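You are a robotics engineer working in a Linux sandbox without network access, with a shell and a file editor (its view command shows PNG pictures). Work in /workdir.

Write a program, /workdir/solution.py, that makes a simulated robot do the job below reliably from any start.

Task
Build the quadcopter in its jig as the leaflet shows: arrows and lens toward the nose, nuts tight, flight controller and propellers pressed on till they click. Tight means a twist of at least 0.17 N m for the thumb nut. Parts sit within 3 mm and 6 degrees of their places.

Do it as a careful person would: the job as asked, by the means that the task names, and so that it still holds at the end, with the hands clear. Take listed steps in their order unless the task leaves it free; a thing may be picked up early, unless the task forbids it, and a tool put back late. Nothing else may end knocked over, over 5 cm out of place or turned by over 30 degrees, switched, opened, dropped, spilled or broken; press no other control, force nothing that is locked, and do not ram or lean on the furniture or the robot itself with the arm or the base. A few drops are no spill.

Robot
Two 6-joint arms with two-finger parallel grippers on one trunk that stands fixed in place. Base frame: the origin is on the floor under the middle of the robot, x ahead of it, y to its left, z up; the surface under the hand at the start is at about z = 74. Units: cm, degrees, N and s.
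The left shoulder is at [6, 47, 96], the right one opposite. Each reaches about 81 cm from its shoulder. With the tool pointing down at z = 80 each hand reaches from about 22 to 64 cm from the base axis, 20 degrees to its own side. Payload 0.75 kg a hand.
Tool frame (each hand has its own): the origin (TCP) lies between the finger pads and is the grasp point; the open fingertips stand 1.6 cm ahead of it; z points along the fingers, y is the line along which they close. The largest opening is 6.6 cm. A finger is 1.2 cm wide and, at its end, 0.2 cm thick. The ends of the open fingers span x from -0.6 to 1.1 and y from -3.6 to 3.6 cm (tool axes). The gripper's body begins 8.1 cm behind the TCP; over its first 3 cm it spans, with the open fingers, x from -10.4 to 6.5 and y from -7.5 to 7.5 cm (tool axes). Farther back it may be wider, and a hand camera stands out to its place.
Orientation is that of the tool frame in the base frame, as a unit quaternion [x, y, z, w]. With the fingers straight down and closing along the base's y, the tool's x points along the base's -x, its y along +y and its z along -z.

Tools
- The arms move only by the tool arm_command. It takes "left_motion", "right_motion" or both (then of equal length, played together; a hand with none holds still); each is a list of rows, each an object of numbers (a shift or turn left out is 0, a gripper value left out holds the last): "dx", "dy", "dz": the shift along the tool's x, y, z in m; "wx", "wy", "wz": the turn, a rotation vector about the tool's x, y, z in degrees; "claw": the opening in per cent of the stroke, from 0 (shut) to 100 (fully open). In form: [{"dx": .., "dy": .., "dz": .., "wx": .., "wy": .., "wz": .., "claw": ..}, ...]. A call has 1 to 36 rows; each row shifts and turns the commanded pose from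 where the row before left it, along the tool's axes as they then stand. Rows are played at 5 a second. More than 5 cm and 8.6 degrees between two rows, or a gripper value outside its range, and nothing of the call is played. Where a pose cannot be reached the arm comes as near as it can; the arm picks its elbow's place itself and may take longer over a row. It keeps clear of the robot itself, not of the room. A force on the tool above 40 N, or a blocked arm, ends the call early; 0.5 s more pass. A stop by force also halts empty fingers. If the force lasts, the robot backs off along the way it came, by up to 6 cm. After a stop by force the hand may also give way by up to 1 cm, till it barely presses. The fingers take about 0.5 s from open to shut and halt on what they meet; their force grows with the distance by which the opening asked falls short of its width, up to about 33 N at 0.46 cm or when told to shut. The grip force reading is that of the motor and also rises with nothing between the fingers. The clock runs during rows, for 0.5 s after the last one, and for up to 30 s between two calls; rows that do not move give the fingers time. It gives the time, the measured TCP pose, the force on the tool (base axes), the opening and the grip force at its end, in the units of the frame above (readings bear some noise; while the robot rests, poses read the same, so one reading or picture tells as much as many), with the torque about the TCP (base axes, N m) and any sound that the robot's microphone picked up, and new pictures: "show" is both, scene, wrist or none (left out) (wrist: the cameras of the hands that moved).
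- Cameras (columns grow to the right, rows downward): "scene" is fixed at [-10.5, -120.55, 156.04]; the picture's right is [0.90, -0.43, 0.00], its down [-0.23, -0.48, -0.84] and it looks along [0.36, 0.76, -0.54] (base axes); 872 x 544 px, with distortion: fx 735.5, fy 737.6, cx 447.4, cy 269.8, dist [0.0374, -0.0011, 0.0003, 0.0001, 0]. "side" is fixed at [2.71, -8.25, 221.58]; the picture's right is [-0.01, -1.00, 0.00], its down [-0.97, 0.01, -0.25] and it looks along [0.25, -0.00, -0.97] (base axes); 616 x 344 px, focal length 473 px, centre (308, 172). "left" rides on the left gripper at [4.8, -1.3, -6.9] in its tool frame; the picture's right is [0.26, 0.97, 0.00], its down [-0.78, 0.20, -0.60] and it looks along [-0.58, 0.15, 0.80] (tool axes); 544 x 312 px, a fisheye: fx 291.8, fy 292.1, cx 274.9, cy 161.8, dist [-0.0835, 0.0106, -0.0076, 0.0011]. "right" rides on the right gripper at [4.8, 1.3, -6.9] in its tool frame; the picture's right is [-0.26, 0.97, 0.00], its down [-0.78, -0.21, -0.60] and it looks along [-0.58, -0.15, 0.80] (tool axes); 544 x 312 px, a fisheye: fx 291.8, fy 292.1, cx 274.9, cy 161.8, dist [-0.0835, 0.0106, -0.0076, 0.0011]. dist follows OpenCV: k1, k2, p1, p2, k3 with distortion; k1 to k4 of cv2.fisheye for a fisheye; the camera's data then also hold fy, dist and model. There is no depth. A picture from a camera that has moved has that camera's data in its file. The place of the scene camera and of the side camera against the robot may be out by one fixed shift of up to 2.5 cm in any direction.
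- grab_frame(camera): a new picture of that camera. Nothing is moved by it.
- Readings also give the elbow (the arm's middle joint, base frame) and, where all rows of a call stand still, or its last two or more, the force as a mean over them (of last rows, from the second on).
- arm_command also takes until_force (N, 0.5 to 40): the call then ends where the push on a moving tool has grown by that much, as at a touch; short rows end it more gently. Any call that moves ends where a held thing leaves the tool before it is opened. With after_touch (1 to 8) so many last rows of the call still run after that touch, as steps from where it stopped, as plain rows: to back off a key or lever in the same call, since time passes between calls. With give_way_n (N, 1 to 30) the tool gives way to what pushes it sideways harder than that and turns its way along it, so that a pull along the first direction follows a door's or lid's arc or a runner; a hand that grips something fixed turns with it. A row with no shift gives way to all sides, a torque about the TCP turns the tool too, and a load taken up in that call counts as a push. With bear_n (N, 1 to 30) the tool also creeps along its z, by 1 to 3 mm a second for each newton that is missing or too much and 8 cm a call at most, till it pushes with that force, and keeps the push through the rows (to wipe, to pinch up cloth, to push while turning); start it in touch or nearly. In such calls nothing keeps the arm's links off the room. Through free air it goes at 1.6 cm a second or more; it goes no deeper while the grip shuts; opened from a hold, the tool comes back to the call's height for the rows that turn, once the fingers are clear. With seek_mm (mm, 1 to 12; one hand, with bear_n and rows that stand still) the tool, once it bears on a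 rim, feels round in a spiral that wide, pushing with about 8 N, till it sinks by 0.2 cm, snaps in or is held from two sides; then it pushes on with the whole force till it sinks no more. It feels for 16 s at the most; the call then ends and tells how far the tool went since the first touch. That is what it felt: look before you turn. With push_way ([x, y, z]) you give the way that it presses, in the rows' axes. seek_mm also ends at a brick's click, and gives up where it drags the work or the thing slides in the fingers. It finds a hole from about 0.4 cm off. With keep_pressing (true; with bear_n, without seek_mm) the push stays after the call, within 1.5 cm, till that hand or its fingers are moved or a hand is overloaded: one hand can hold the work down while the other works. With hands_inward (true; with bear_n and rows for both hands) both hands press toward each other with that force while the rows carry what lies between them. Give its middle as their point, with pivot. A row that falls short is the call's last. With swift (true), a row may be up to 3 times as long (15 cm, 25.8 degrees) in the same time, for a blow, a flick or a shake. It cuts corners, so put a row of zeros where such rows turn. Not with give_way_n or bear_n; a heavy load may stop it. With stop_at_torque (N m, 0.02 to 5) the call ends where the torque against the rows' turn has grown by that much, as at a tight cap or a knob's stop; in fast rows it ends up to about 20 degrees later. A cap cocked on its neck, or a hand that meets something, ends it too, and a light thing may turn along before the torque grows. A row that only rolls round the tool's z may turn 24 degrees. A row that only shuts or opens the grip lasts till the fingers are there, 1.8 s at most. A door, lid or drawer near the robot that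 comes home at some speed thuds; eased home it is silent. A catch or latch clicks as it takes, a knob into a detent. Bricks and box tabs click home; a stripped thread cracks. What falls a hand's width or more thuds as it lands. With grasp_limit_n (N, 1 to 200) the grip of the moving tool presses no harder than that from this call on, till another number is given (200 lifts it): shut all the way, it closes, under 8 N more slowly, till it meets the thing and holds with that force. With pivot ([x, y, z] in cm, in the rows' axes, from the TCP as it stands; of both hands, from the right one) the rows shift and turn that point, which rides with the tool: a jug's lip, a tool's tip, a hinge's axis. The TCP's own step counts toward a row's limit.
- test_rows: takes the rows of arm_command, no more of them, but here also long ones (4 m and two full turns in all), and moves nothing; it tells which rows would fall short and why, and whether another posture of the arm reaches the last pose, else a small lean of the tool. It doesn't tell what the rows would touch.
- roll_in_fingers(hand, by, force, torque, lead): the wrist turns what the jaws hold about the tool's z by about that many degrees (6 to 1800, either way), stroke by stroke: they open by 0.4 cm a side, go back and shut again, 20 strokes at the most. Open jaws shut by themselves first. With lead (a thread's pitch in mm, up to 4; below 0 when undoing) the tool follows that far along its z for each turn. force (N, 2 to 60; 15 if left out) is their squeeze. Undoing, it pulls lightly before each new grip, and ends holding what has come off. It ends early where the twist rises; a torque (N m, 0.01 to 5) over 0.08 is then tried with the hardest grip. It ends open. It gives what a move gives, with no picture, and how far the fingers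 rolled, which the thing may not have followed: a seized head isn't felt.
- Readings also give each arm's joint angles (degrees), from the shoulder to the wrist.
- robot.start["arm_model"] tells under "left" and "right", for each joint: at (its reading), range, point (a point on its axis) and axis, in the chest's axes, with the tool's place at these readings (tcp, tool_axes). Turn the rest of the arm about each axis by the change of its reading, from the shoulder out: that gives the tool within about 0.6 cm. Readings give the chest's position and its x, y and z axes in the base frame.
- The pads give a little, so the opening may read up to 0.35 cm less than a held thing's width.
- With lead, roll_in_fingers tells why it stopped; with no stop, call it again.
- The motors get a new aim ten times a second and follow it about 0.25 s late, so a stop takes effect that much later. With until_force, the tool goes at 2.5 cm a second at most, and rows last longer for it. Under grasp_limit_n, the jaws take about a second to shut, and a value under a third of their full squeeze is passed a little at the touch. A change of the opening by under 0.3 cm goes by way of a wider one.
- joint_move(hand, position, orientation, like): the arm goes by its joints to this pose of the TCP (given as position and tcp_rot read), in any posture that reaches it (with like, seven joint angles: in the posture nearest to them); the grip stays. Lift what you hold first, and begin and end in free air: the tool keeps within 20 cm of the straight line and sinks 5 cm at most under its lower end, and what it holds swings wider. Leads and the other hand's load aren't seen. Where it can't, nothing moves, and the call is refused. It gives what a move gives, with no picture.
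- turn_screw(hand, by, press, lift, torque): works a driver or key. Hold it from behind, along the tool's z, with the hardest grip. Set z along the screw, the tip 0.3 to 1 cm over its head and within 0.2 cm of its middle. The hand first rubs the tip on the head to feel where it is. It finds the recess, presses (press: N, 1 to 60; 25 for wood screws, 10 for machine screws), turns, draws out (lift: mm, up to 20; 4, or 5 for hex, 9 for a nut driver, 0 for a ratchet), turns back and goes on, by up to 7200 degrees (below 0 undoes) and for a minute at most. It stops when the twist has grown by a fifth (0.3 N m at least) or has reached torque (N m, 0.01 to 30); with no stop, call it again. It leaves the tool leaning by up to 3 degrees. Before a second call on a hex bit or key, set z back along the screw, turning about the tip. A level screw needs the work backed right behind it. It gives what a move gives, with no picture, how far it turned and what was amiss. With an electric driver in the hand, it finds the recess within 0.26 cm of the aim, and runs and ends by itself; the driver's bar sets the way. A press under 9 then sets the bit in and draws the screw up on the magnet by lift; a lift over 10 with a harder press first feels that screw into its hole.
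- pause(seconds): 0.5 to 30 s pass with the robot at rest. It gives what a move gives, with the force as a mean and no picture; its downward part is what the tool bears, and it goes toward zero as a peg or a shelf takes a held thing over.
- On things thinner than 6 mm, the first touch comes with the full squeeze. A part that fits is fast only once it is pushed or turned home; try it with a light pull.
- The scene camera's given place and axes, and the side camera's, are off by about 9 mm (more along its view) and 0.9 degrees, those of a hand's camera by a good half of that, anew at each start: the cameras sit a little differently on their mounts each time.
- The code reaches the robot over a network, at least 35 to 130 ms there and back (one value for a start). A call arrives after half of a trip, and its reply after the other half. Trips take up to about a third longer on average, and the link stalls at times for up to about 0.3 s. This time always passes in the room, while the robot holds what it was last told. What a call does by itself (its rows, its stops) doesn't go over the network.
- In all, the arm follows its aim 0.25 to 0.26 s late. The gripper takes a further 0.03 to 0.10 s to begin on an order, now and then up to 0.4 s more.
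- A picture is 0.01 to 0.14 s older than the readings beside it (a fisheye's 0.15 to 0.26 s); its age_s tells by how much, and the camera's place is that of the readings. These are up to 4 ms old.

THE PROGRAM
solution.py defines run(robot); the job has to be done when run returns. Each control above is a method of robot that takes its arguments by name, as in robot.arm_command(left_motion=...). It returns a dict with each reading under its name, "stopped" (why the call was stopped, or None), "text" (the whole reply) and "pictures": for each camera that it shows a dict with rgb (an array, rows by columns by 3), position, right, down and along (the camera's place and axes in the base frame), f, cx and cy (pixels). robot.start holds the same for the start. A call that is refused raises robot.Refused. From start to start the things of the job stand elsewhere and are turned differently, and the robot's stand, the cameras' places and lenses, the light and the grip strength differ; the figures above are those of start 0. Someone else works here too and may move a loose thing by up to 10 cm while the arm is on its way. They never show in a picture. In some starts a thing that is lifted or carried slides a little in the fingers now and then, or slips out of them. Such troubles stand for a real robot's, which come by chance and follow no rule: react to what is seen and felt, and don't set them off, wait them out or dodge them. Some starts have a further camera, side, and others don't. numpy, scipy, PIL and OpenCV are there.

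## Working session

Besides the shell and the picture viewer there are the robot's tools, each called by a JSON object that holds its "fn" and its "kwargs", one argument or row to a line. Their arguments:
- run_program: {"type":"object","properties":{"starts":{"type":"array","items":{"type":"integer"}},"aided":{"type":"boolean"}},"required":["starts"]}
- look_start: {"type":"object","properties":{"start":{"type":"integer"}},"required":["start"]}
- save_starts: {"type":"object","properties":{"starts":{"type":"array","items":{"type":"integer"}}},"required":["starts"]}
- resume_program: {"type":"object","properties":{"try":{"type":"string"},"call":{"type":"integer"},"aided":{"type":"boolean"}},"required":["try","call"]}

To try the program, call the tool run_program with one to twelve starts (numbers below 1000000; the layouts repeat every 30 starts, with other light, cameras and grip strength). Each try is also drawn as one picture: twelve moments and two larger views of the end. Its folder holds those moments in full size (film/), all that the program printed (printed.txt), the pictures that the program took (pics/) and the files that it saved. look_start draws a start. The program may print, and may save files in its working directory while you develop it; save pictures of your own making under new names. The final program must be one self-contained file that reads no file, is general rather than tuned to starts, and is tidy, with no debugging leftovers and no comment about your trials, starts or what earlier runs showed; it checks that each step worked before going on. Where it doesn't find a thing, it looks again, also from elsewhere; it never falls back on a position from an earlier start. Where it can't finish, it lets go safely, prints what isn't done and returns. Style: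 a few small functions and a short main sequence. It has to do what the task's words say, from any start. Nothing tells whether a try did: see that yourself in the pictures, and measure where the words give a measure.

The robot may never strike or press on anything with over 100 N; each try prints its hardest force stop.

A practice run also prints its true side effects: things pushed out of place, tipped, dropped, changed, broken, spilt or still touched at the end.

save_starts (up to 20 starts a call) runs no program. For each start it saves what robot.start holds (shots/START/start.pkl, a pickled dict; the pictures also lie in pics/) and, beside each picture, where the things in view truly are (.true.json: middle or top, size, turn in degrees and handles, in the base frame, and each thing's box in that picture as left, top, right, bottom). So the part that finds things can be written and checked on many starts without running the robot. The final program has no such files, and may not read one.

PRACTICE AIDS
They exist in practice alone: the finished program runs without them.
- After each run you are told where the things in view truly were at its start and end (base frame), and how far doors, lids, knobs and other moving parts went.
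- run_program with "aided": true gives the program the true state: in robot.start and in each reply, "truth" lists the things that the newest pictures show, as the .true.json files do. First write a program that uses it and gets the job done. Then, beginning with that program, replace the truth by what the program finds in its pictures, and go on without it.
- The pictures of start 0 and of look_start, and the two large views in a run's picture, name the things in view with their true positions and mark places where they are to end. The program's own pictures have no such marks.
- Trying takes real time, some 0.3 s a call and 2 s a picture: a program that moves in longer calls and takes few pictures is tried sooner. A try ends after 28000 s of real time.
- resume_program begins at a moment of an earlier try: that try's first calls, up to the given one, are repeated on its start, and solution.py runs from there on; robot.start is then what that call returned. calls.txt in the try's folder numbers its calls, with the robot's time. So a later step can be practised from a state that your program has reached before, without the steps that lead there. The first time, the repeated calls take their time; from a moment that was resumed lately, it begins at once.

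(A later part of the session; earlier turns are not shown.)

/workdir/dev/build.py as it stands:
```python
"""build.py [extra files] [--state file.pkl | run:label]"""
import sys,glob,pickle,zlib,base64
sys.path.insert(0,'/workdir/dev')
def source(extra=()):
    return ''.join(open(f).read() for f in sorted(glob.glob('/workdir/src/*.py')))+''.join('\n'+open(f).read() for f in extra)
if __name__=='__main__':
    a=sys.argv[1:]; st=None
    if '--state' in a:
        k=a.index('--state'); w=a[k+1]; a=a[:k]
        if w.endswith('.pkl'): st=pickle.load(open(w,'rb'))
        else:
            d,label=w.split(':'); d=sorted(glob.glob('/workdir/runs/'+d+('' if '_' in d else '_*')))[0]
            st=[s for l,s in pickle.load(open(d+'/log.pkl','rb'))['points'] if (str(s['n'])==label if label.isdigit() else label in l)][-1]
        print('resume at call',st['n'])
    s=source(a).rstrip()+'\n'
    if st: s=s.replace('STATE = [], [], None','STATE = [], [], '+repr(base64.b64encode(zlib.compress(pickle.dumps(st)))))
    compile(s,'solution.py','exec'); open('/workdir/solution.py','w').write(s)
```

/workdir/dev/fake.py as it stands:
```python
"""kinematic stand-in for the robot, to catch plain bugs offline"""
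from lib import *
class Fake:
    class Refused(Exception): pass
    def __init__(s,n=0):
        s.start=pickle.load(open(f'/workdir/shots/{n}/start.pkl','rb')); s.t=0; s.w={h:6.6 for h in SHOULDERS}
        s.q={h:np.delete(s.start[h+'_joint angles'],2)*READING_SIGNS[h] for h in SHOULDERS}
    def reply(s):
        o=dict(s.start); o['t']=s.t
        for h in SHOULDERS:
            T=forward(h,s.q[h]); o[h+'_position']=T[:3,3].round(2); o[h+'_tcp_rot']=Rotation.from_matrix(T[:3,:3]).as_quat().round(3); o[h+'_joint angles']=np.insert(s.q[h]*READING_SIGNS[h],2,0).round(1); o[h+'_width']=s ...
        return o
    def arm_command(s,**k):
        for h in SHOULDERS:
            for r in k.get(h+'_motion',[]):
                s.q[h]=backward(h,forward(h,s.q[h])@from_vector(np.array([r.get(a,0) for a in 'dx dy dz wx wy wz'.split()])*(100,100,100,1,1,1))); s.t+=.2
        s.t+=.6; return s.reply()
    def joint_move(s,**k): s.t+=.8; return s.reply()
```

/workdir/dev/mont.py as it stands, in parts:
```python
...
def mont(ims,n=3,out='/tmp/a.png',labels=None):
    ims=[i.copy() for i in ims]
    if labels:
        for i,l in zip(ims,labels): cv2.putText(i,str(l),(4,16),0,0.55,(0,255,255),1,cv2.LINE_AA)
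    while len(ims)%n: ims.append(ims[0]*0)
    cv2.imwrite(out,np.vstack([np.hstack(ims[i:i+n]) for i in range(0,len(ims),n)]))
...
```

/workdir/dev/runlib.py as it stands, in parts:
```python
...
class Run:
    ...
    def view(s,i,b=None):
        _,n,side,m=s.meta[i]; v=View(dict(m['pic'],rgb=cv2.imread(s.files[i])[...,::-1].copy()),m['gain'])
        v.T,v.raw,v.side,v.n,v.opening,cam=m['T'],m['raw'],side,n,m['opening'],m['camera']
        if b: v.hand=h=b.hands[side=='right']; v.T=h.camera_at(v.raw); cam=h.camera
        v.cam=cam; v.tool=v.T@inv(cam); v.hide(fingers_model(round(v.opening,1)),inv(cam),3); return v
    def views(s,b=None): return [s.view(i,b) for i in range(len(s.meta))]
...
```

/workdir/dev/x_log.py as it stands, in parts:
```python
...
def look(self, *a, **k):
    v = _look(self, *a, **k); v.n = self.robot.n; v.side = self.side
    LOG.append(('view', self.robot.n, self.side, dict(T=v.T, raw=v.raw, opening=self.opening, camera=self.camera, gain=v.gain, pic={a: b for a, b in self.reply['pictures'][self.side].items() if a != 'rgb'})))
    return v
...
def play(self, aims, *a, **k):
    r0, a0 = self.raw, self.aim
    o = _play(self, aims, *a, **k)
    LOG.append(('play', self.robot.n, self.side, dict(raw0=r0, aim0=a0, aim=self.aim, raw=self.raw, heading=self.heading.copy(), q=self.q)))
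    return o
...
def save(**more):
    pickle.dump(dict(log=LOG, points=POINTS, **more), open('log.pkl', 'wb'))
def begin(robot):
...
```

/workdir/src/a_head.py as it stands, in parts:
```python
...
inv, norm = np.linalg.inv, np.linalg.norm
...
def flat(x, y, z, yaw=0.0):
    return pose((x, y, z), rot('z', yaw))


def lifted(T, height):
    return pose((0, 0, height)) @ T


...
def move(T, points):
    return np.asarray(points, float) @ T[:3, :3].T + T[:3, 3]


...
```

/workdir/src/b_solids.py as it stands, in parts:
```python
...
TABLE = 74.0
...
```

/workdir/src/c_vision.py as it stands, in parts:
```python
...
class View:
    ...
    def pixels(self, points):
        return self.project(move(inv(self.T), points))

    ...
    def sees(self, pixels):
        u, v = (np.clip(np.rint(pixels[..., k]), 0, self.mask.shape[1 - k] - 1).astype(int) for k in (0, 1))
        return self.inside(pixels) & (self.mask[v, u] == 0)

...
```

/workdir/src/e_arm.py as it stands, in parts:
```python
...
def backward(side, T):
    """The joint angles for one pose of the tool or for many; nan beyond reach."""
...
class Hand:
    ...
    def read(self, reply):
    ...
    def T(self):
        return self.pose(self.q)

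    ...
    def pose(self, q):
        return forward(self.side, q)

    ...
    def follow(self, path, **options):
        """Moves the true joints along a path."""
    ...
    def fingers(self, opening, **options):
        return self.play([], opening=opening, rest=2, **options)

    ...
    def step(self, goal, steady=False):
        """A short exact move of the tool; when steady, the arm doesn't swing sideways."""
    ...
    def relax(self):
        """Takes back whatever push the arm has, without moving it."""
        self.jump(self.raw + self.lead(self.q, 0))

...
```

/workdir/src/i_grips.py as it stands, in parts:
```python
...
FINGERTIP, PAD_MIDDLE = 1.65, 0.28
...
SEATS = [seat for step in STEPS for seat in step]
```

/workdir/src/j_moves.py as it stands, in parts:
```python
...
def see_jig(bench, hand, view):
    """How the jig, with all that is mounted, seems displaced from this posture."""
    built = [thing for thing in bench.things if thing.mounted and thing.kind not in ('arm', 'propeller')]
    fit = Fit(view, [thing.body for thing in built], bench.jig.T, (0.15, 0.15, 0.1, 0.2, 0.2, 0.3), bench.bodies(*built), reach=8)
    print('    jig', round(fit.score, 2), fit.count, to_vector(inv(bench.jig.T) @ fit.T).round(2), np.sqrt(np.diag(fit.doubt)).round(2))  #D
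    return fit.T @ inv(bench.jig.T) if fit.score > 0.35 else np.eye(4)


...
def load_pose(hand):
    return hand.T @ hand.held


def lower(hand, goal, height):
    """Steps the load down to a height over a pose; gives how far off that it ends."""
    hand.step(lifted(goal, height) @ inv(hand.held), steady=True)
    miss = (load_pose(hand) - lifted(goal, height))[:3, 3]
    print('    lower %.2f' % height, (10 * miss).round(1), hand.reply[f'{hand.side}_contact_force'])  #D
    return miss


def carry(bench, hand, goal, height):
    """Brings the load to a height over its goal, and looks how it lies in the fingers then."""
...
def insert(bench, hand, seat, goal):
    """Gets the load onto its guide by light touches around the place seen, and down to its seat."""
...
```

```bash
cd /workdir && cat > dev/x_e9.py <<'E'
def run(robot):
    robot, bench = begin(robot)
    try:
        hand, k, seen = bench.job; nut = hand.load
        def say(s):
            r = hand.reply; print(s, 'at', (10 * (load_pose(hand) - seen)[:3, 3]).round(1), 'q6 %.1f lag %.1f' % (hand.raw[5], hand.aim[5] - hand.raw[5]), r['right_contact_force'], r['right_wrist_torque'], r['right_width'], (r['stopped'] or '')[:60])
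        hand.play([], rest=2); say('start')
        axis = load_pose(hand); T0 = hand.T
        def at(angle, dz=0): return lifted(axis @ flat(0, 0, 0, -angle) @ inv(axis) @ T0, dz)
        for a in (8, 16, 24, 32, 48, 64, 80):
            hand.follow([backward('right', at(a))]); say(a)
        hand.look()
        for b in (4, 8, 12, 16, 24, 32, 48, 64, 80, 110, 140, 170):
            hand.follow([backward('right', at(80 - b))]); say(-b)
        hand.look()
        hand.relax(); hand.fingers(3.2); hand.step(at(0, .6)); hand.step(at(0) @ pose((PAD_MIDDLE, 0, 0)))
        for k in range(2):
            o = hand.read(robot.roll_in_fingers(hand='right', by=400, force=15, torque=0.25, lead=0.8)); print([l for l in o['text'].split('\n') if not l.startswith(('left', 'right_', 'chest'))]); say('rolled')
    except Exception:
        traceback.print_exc(file=__import__('sys').stdout)
    finally:
        save()
E
python3 dev/build.py dev/x_log.py dev/x_e9.py --state 020:919
```

```text
resume at call 919
```

{"fn": "resume_program", "kwargs": {
  "try": "020_start0",
  "call": 919
}}

```text
start 0: the program ran to its end; ended at 1249 s after 28 calls; force stops 0; side effects: quad lid is still touched; picture: runs/021_start0/film.png
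truly, at the start (base frame, cm): orange motor arm middle [38.1, 34.8, 75.8], turned 149.0 degrees; silver motor arm middle [30.1, 16.3, 76.3], turned 80.0 degrees; orange motor arm middle [36.8, 18.7, 76.3], turned 94.0 degrees; silver motor arm middle [48.6, 27.8, 75.8], turned -101.0 degrees; power board middle [28.4, -36.1, 74.8], turned 180.0 degrees; nose camera middle [64.3, -47.7, 75.4], turned -128.0 degrees; red spacer middle [29.1, -14.6, 75.3], turned 91.0 degrees; red spacer middle [46.9, -24.5, 75.3], turned 97.0 degrees; red spacer middle [61.3, -4.8, 75.3], turned -32.0 degrees; red spacer middle [31.6, -46.4, 75.3], turned 108.0 degrees; top plate middle [47.4, -60.9, 74.7], turned 50.0 degrees; orange propeller middle [65.9, 20.4, 74.9], turned 138.0 degrees; white propeller middle [41.0, -26.8, 74.9], turned -26.0 degrees; orange propeller middle [54.6, -46.6, 74.9], turned 142.0 degrees; white propeller middle [41.7, 4.8, 74.9], turned 90.0 degrees; flight controller middle [33.2, -23.6, 74.6], turned 28.0 degrees
truly, at the end (base frame, cm): orange motor arm middle [51.5, -13.4, 77.1], turned -45.0 degrees; silver motor arm middle [51.3, -2.5, 77.1], turned 47.0 degrees; orange motor arm middle [40.5, -2.8, 77.1], turned 137.0 degrees; silver motor arm middle [40.7, -13.4, 77.1], turned -135.0 degrees; power board middle [47.0, -8.0, 77.4], turned -90.0 degrees; nose camera middle [40.4, -8.0, 77.5], turned -90.0 degrees; red spacer middle [48.7, -10.6, 78.1], turned -160.0 degrees; red spacer middle [43.5, -10.6, 78.1], turned 126.0 degrees; top plate middle [46.1, -8.0, 80.1], turned 0.0 degrees; orange propeller middle [65.9, 20.4, 74.9], turned 138.0 degrees; white propeller middle [41.0, -26.8, 74.9], turned -26.0 degrees; orange propeller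 middle [54.6, -46.6, 74.9], turned 142.0 degrees; white propeller middle [41.7, 4.8, 74.9], turned 90.0 degrees; flight controller middle [46.1, -8.0, 78.4], turned -90.0 degrees; thumb nut middle [66.7, -37.6, 74.8], turned -62.0 degrees; thumb nut middle [61.0, -18.8, 74.8], turned 89.0 degrees
start at [-0.4  0.7 -1.1] q6 76.0 lag 0.4 [7.0, 7.0, -3.5] [-0.26, 0.13, 0.16] 2.04 
8 at [-0.4  0.8 -1.1] q6 83.3 lag 0.9 [9.5, 8.4, -3.1] [-0.13, 0.09, 0.33] 2.04 
16 at [-0.3  0.8 -1.1] q6 91.4 lag 0.8 [7.2, 6.5, -3.4] [-0.01, -0.06, 0.38] 2.06 
24 at [-0.2  0.8 -1.3] q6 99.3 lag 0.8 [7.1, 6.6, -4.1] [-0.01, -0.01, 0.42] 2.06 
32 at [-0.2  1.1 -1.4] q6 107.2 lag 0.9 [7.6, 7.6, -2.8] [-0.08, 0.04, 0.28] 2.09 
48 at [-0.2  1.9 -1.2] q6 123.4 lag 0.8 [7.0, 6.4, -4.1] [-0.11, 0.13, 0.33] 2.04 
64 at [ 0.2  1.5 -1.1] q6 139.5 lag 0.8 [8.1, 6.6, -3.1] [0.01, 0.02, 0.28] 2.09 
80 at [ 0.1  1.  -1.1] q6 155.5 lag 0.9 [6.7, 7.0, -4.3] [-0.01, -0.09, 0.3] 2.04 
-4 at [ 0.2  0.5 -1. ] q6 152.7 lag -0.8 [5.9, 6.9, -5.1] [-0.06, 0.03, -0.28] 2.04 
-8 at [ 0.   0.1 -1.3] q6 148.9 lag -1.0 [-5.7, -6.7, 0.8] [0.1, -0.07, -0.4] 2.06 
-12 at [ 0.1  0.1 -1.3] q6 144.7 lag -0.8 [-0.9, -1.5, 2.7] [-0.12, 0.2, -0.36] 2.06 
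-16 at [ 0.2  0.1 -1.4] q6 140.5 lag -0.6 [-2.4, -4.0, 2.4] [-0.1, 0.18, -0.28] 2.06 
-24 at [-0.1  0.1 -1.1] q6 132.5 lag -0.7 [-2.3, -3.4, 1.4] [-0.15, 0.18, -0.25] 2.06 
-32 at [-0.   0.1 -1.1] q6 124.0 lag -0.2 [-0.3, -2.2, 2.1] [-0.18, 0.25, -0.2] 2.06 
-48 at [-0.1  0.3 -1.3] q6 108.2 lag -0.5 [-6.1, -6.4, 0.5] [0.19, -0.18, -0.21] 2.06 
-64 at [-0.1  0.3 -1.3] q6 92.2 lag -0.4 [-5.4, -5.9, 0.5] [0.09, -0.02, -0.11] 2.06 
-80 at [ 0.2  0.1 -1.1] q6 76.1 lag -0.4 [-6.6, -5.8, 1.9] [-0.12, 0.02, -0.12] 2.06 
-110 at [ 0.2  0.2 -1.2] q6 46.4 lag -0.4 [-6.4, -7.2, 2.3] [0.21, -0.06, -0.09] 2.06 
-140 at [ 0.3  0.5 -1.2] q6 16.7 lag -0.5 [-5.6, -6.2, 2.2] [0.17, -0.02, -0.11] 2.06 
-170 at [ 0.1  0.6 -1.1] q6 -13.2 lag -0.2 [10.1, 7.4, -3.5] [0.03, 0.23, -0.09] 2.06 
['t: 1223.6', 'fingers rolled: 104.0', 'strokes: 4']
rolled at [-1.3  2.4 -3.1] q6 156.5 lag -80.0 [1.3, 0.9, 1.2] [-0.03, 0.04, 0.02] 6.6 
  STOPPED 947 roll_in_fingers the twist at the wrist rose to the torque asked for
['t: 1248.9', 'fingers rolled: 62.0', 'strokes: 2', 'stopped: the twist at the wrist rose to the torque asked for']
rolled at [-4.   9.5 -2. ] q6 131.7 lag -55.2 [-1.3, -0.2, 3.6] [0.0, -0.09, -0.05] 3.33 the twist at the wrist rose to the torque asked for
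```

```bash
cd /workdir && head -n 14 runs/021_start0/printed.txt | cut -c1-130
```

```text
start at [-0.4  0.7 -1.1] q6 76.0 lag 0.4 [7.0, 7.0, -3.5] [-0.26, 0.13, 0.16] 2.04 
8 at [-0.4  0.8 -1.1] q6 83.3 lag 0.9 [9.5, 8.4, -3.1] [-0.13, 0.09, 0.33] 2.04 
16 at [-0.3  0.8 -1.1] q6 91.4 lag 0.8 [7.2, 6.5, -3.4] [-0.01, -0.06, 0.38] 2.06 
24 at [-0.2  0.8 -1.3] q6 99.3 lag 0.8 [7.1, 6.6, -4.1] [-0.01, -0.01, 0.42] 2.06 
32 at [-0.2  1.1 -1.4] q6 107.2 lag 0.9 [7.6, 7.6, -2.8] [-0.08, 0.04, 0.28] 2.09 
48 at [-0.2  1.9 -1.2] q6 123.4 lag 0.8 [7.0, 6.4, -4.1] [-0.11, 0.13, 0.33] 2.04 
64 at [ 0.2  1.5 -1.1] q6 139.5 lag 0.8 [8.1, 6.6, -3.1] [0.01, 0.02, 0.28] 2.09 
80 at [ 0.1  1.  -1.1] q6 155.5 lag 0.9 [6.7, 7.0, -4.3] [-0.01, -0.09, 0.3] 2.04 
-4 at [ 0.2  0.5 -1. ] q6 152.7 lag -0.8 [5.9, 6.9, -5.1] [-0.06, 0.03, -0.28] 2.04 
-8 at [ 0.   0.1 -1.3] q6 148.9 lag -1.0 [-5.7, -6.7, 0.8] [0.1, -0.07, -0.4] 2.06 
-12 at [ 0.1  0.1 -1.3] q6 144.7 lag -0.8 [-0.9, -1.5, 2.7] [-0.12, 0.2, -0.36] 2.06 
-16 at [ 0.2  0.1 -1.4] q6 140.5 lag -0.6 [-2.4, -4.0, 2.4] [-0.1, 0.18, -0.28] 2.06 
-24 at [-0.1  0.1 -1.1] q6 132.5 lag -0.7 [-2.3, -3.4, 1.4] [-0.15, 0.18, -0.25] 2.06 
-32 at [-0.   0.1 -1.1] q6 124.0 lag -0.2 [-0.3, -2.2, 2.1] [-0.18, 0.25, -0.2] 2.06 
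```

```bash
cd /workdir && cat > dev/x_e10.py <<'E'
TRIALS = [(0, 0), (.1, 0), (-.1, .1), (0, -.15), (.2, .1), (-.2, -.1), (0, .25), (.3, -.1)]
def run(robot):
    robot, bench = begin(robot)
    try:
        hand, k, goal = bench.job; seat = SEATS[k]; goal = lifted(goal, TABLE + seat.T[2, 3] - goal[2, 3])
        for dx, dy in TRIALS:
            seen = see_jig(bench, hand, carry(bench, hand, goal, seat.entry + 1.2)) @ goal
            aim = pose((dx, dy, 0)) @ seen
            lower(hand, aim, seat.entry + 0.2); t = robot.t
            way = hand.T[:3, :3].T @ (0, 0, -1)
            r = hand.read(robot.arm_command(**{hand.side + '_motion': [dict(dx=0)] * 5}, bear_n=4, seek_mm=4, push_way=way.tolist()))
            print('seek', dx, dy, 'at', (10 * (load_pose(hand) - seen)[:3, 3]).round(1), r[hand.side + '_contact_force'], round(robot.t - t, 1), [l for l in r['text'].split('\n') if not l.startswith(('left', 'right', 'chest', 't:'))])
            hand.relax(); here = load_pose(hand); here[:3, :3] = seen[:3, :3]
            while load_pose(hand)[2, 3] < seen[2, 3] + seat.entry + 0.3: here = lifted(here, 0.8); hand.step(here @ inv(hand.held))
    except Exception:
        traceback.print_exc(file=__import__('sys').stdout)
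    finally:
        save()
E
python3 dev/build.py dev/x_log.py dev/x_e10.py --state 018:717
```

```text
resume at call 717
```

{"fn": "resume_program", "kwargs": {
  "try": "018_start0",
  "call": 717
}}

```text
start 0: the program ran to its end; ended at 976 s after 62 calls; force stops 0; side effects: quad lid is still touched; picture: runs/022_start0/film.png
truly, at the start (base frame, cm): orange motor arm middle [38.1, 34.8, 75.8], turned 149.0 degrees; silver motor arm middle [30.1, 16.3, 76.3], turned 80.0 degrees; orange motor arm middle [36.8, 18.7, 76.3], turned 94.0 degrees; silver motor arm middle [48.6, 27.8, 75.8], turned -101.0 degrees; power board middle [28.4, -36.1, 74.8], turned 180.0 degrees; nose camera middle [64.3, -47.7, 75.4], turned -128.0 degrees; red spacer middle [29.1, -14.6, 75.3], turned 91.0 degrees; red spacer middle [46.9, -24.5, 75.3], turned 97.0 degrees; red spacer middle [61.3, -4.8, 75.3], turned -32.0 degrees; red spacer middle [31.6, -46.4, 75.3], turned 108.0 degrees; top plate middle [47.4, -60.9, 74.7], turned 50.0 degrees; orange propeller middle [65.9, 20.4, 74.9], turned 138.0 degrees; white propeller middle [41.0, -26.8, 74.9], turned -26.0 degrees; orange propeller middle [54.6, -46.6, 74.9], turned 142.0 degrees; white propeller middle [41.7, 4.8, 74.9], turned 90.0 degrees; flight controller middle [33.2, -23.6, 74.6], turned 28.0 degrees
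truly, at the end (base frame, cm): orange motor arm middle [51.4, -13.4, 77.1], turned -45.0 degrees; silver motor arm middle [51.4, -2.7, 77.1], turned 44.0 degrees; orange motor arm middle [40.5, -2.7, 77.1], turned 137.0 degrees; silver motor arm middle [40.6, -13.4, 77.1], turned -135.0 degrees; power board middle [46.9, -8.0, 77.4], turned -90.0 degrees; nose camera middle [40.3, -8.0, 77.5], turned -90.0 degrees; red spacer middle [48.6, -10.6, 78.1], turned -165.0 degrees; red spacer middle [43.4, -5.4, 78.1], turned -158.0 degrees; red spacer middle [43.4, -10.6, 78.1], turned 125.0 degrees; top plate middle [45.9, -8.1, 81.6], turned 0.0 degrees; orange propeller middle [65.9, 20.4, 74.9], turned 138.0 degrees; white propeller middle [41.0, -26.8, 74.9], turned -26.0 degrees; orange propeller middle [54.6, -46.6, 74.9], turned 142.0 degrees; white propeller middle [41.7, 4.8, 74.9], turned 90.0 degrees; flight controller middle [46.0, -8.0, 78.4], turned -91.0 degrees; thumb nut middle [66.7, -37.6, 74.8], turned -62.0 degrees
 -0.3] [0.0, -2.4, 6.3] 18.0 ['the right tool went since the first touch: [-0.18, -0.12, -0.03]']
    load [0.72, 0.86] 313 [-0.02 -0.   -0.03  0.27  0.89 -0.04]
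    jig 0.82 221 [-0.01  0.02  0.05  0.1  -0.13 -0.03] [0.02 0.02 0.02 0.14 0.13 0.13]
    lower 1.15 [ 0.4 -0.  -0.3] [10.6, 10.2, -2.2]
  STOPPED 746 arm_command stopped in row 5 (right hand): it sank and bears again, or is held from two sides; the commanded pose is now the measured one
seek 0 -0.15 at [-0.6 -0.  -0.1] [4.7, 5.5, 2.1] 14.4 ['the right tool went since the first touch: [-0.4, -0.09, -0.96]', 'stopped in row 5 (right hand): it sank and bears again, or is held from two sides; the commanded pose is now the measured one']
    load [0.79, 0.84] 317 [ 0. -0. -0.  0.  0.  0.]
    jig 0.82 217 [-0.03  0.05  0.05  0.11 -0.16 -0.08] [0.03 0.02 0.02 0.14 0.14 0.13]
    lower 1.15 [ 1.3 -0.7  0.3] [1.4, 2.0, 1.7]
seek 0.2 0.1 at [6.4 1.2 9.2] [11.5, 5.8, 7.0] 17.4 ['the right tool went since the first touch: [0.19, 0.02, -0.03]']
    load [0.83, 0.83] 316 [ 0. -0.  0.  0.  0.  0.]
    jig 0.83 223 [-0.01  0.06  0.04  0.12 -0.13 -0.07] [0.02 0.02 0.02 0.14 0.13 0.13]
    lower 1.15 [ 1.8 -0.7  1. ] [10.4, 8.8, -2.4]
  STOPPED 761 arm_command stopped in row 5 (right hand): it sank and bears again, or is held from two sides; the commanded pose is now the measured one
seek -0.2 -0.1 at [-0.5 -0.8 -0. ] [1.0, 1.4, 1.2] 6.9 ['the right tool went since the first touch: [-0.24, -0.03, -0.95]', 'stopped in row 5 (right hand): it sank and bears again, or is held from two sides; the commanded pose is now the measured one']
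    load [0.8, 0.86] 311 [-0. -0. -0.  0.  0.  0.]
    jig 0.85 212 [-0.03  0.06  0.04  0.1  -0.18 -0.08] [0.02 0.02 0.02 0.15 0.13 0.15]
    lower 1.15 [ 1.7 -2.9 -1. ] [-9.0, -8.4, 0.5]
seek 0 0.25 at [6.2 3.4 9.5] [8.9, 6.1, 7.2] 17.5 ['the right tool went since the first touch: [0.12, 0.02, -0.02]']
    load [0.8, 0.84] 317 [ 0. -0. -0.  0.  0.  0.]
    jig 0.81 225 [-0.01  0.05  0.03  0.1  -0.14 -0.03] [0.02 0.02 0.02 0.14 0.14 0.13]
    lower 1.15 [-0.9  1.4  1. ] [1.4, 1.6, 2.7]
  STOPPED 776 arm_command stopped in row 5 (right hand): it sank and bears again, or is held from two sides; the commanded pose is now the measured one
seek 0.3 -0.1 at [-0.   0.2  0.4] [-0.2, 0.8, 2.2] 13.4 ['the right tool went since the first touch: [-0.34, -0.09, -0.93]', 'stopped in row 5 (right hand): it sank and bears again, or is held from two sides; the commanded pose is now the measured one']
```

```bash
cd /workdir && grep "seek\|load" runs/022_start0/printed.txt | grep -v STOPPED | cut -c1-330 | head -9
```

```text
    load [0.85, 0.86] 303 [ 0. -0.  0. -0.  0.  0.]
seek 0 0 at [-0.8 -1.4 -0.2] [3.5, 3.2, 1.3] 8.0 ['the right tool went since the first touch: [0.01, -0.43, -0.98]', 'stopped in row 5 (right hand): it sank and bears again, or is held from two sides; the commanded pose is now the measured one']
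    load [0.84, 0.87] 315 [-0. -0. -0.  0.  0. -0.]
seek 0.1 0 at [0.5 0.2 0.1] [-0.6, -0.2, 3.1] 4.2 ['the right tool went since the first touch: [-0.01, -0.01, -0.9]', 'stopped in row 5 (right hand): it sank and bears again, or is held from two sides; the commanded pose is now the measured one']
    load [0.84, 0.87] 314 [-0. -0. -0.  0. -0.  0.]
seek -0.1 0.1 at [-1.1 -1.5 -0.3] [0.0, -2.4, 6.3] 18.0 ['the right tool went since the first touch: [-0.18, -0.12, -0.03]']
    load [0.72, 0.86] 313 [-0.02 -0.   -0.03  0.27  0.89 -0.04]
seek 0 -0.15 at [-0.6 -0.  -0.1] [4.7, 5.5, 2.1] 14.4 ['the right tool went since the first touch: [-0.4, -0.09, -0.96]', 'stopped in row 5 (right hand): it sank and bears again, or is held from two sides; the commanded pose is now the measured one']
    load [0.79, 0.84] 317 [ 0. -0. -0.  0.  0.  0.]
```

```bash
cd /workdir && python3 - <<'E'
import sys; sys.path.insert(0,'/workdir/dev')
from runlib import *
r=Run('009_start0'); b=r.bench(); vs=r.views(b)
J=b.jig.T
vs=[v for v in vs if v.sees(v.pixels(move(J,[(0,0,2)]))).all()]
vs.sort(key=lambda v:norm(v.T[:3,3]-J[:3,3]))
ims=[]
for v in vs[:2]:
    c=v.pixels(move(J,[(-1,0,2)]))[0].astype(int); im=np.clip(255*(v.rgb/255)**.6,0,255).astype(np.uint8)[max(c[1]-115,0):c[1]+115,max(c[0]-130,0):c[0]+130][::-1,::-1,::-1]
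    ims.append(cv2.resize(cv2.copyMakeBorder(im,0,230-im.shape[0],0,260-im.shape[1],0),None,fx=3,fy=3,interpolation=cv2.INTER_CUBIC))
r=Run('017')
for n in (138,214):
    v=r.view(r.at(n)); im=np.clip(255*(v.rgb/255)**.6,0,255).astype(np.uint8)[::-1,::-1,::-1][82:312,140:400]; ims.append(cv2.resize(im,None,fx=3,fy=3,interpolation=cv2.INTER_CUBIC))
mont(ims,2)
E
```

```text
(no output)
```

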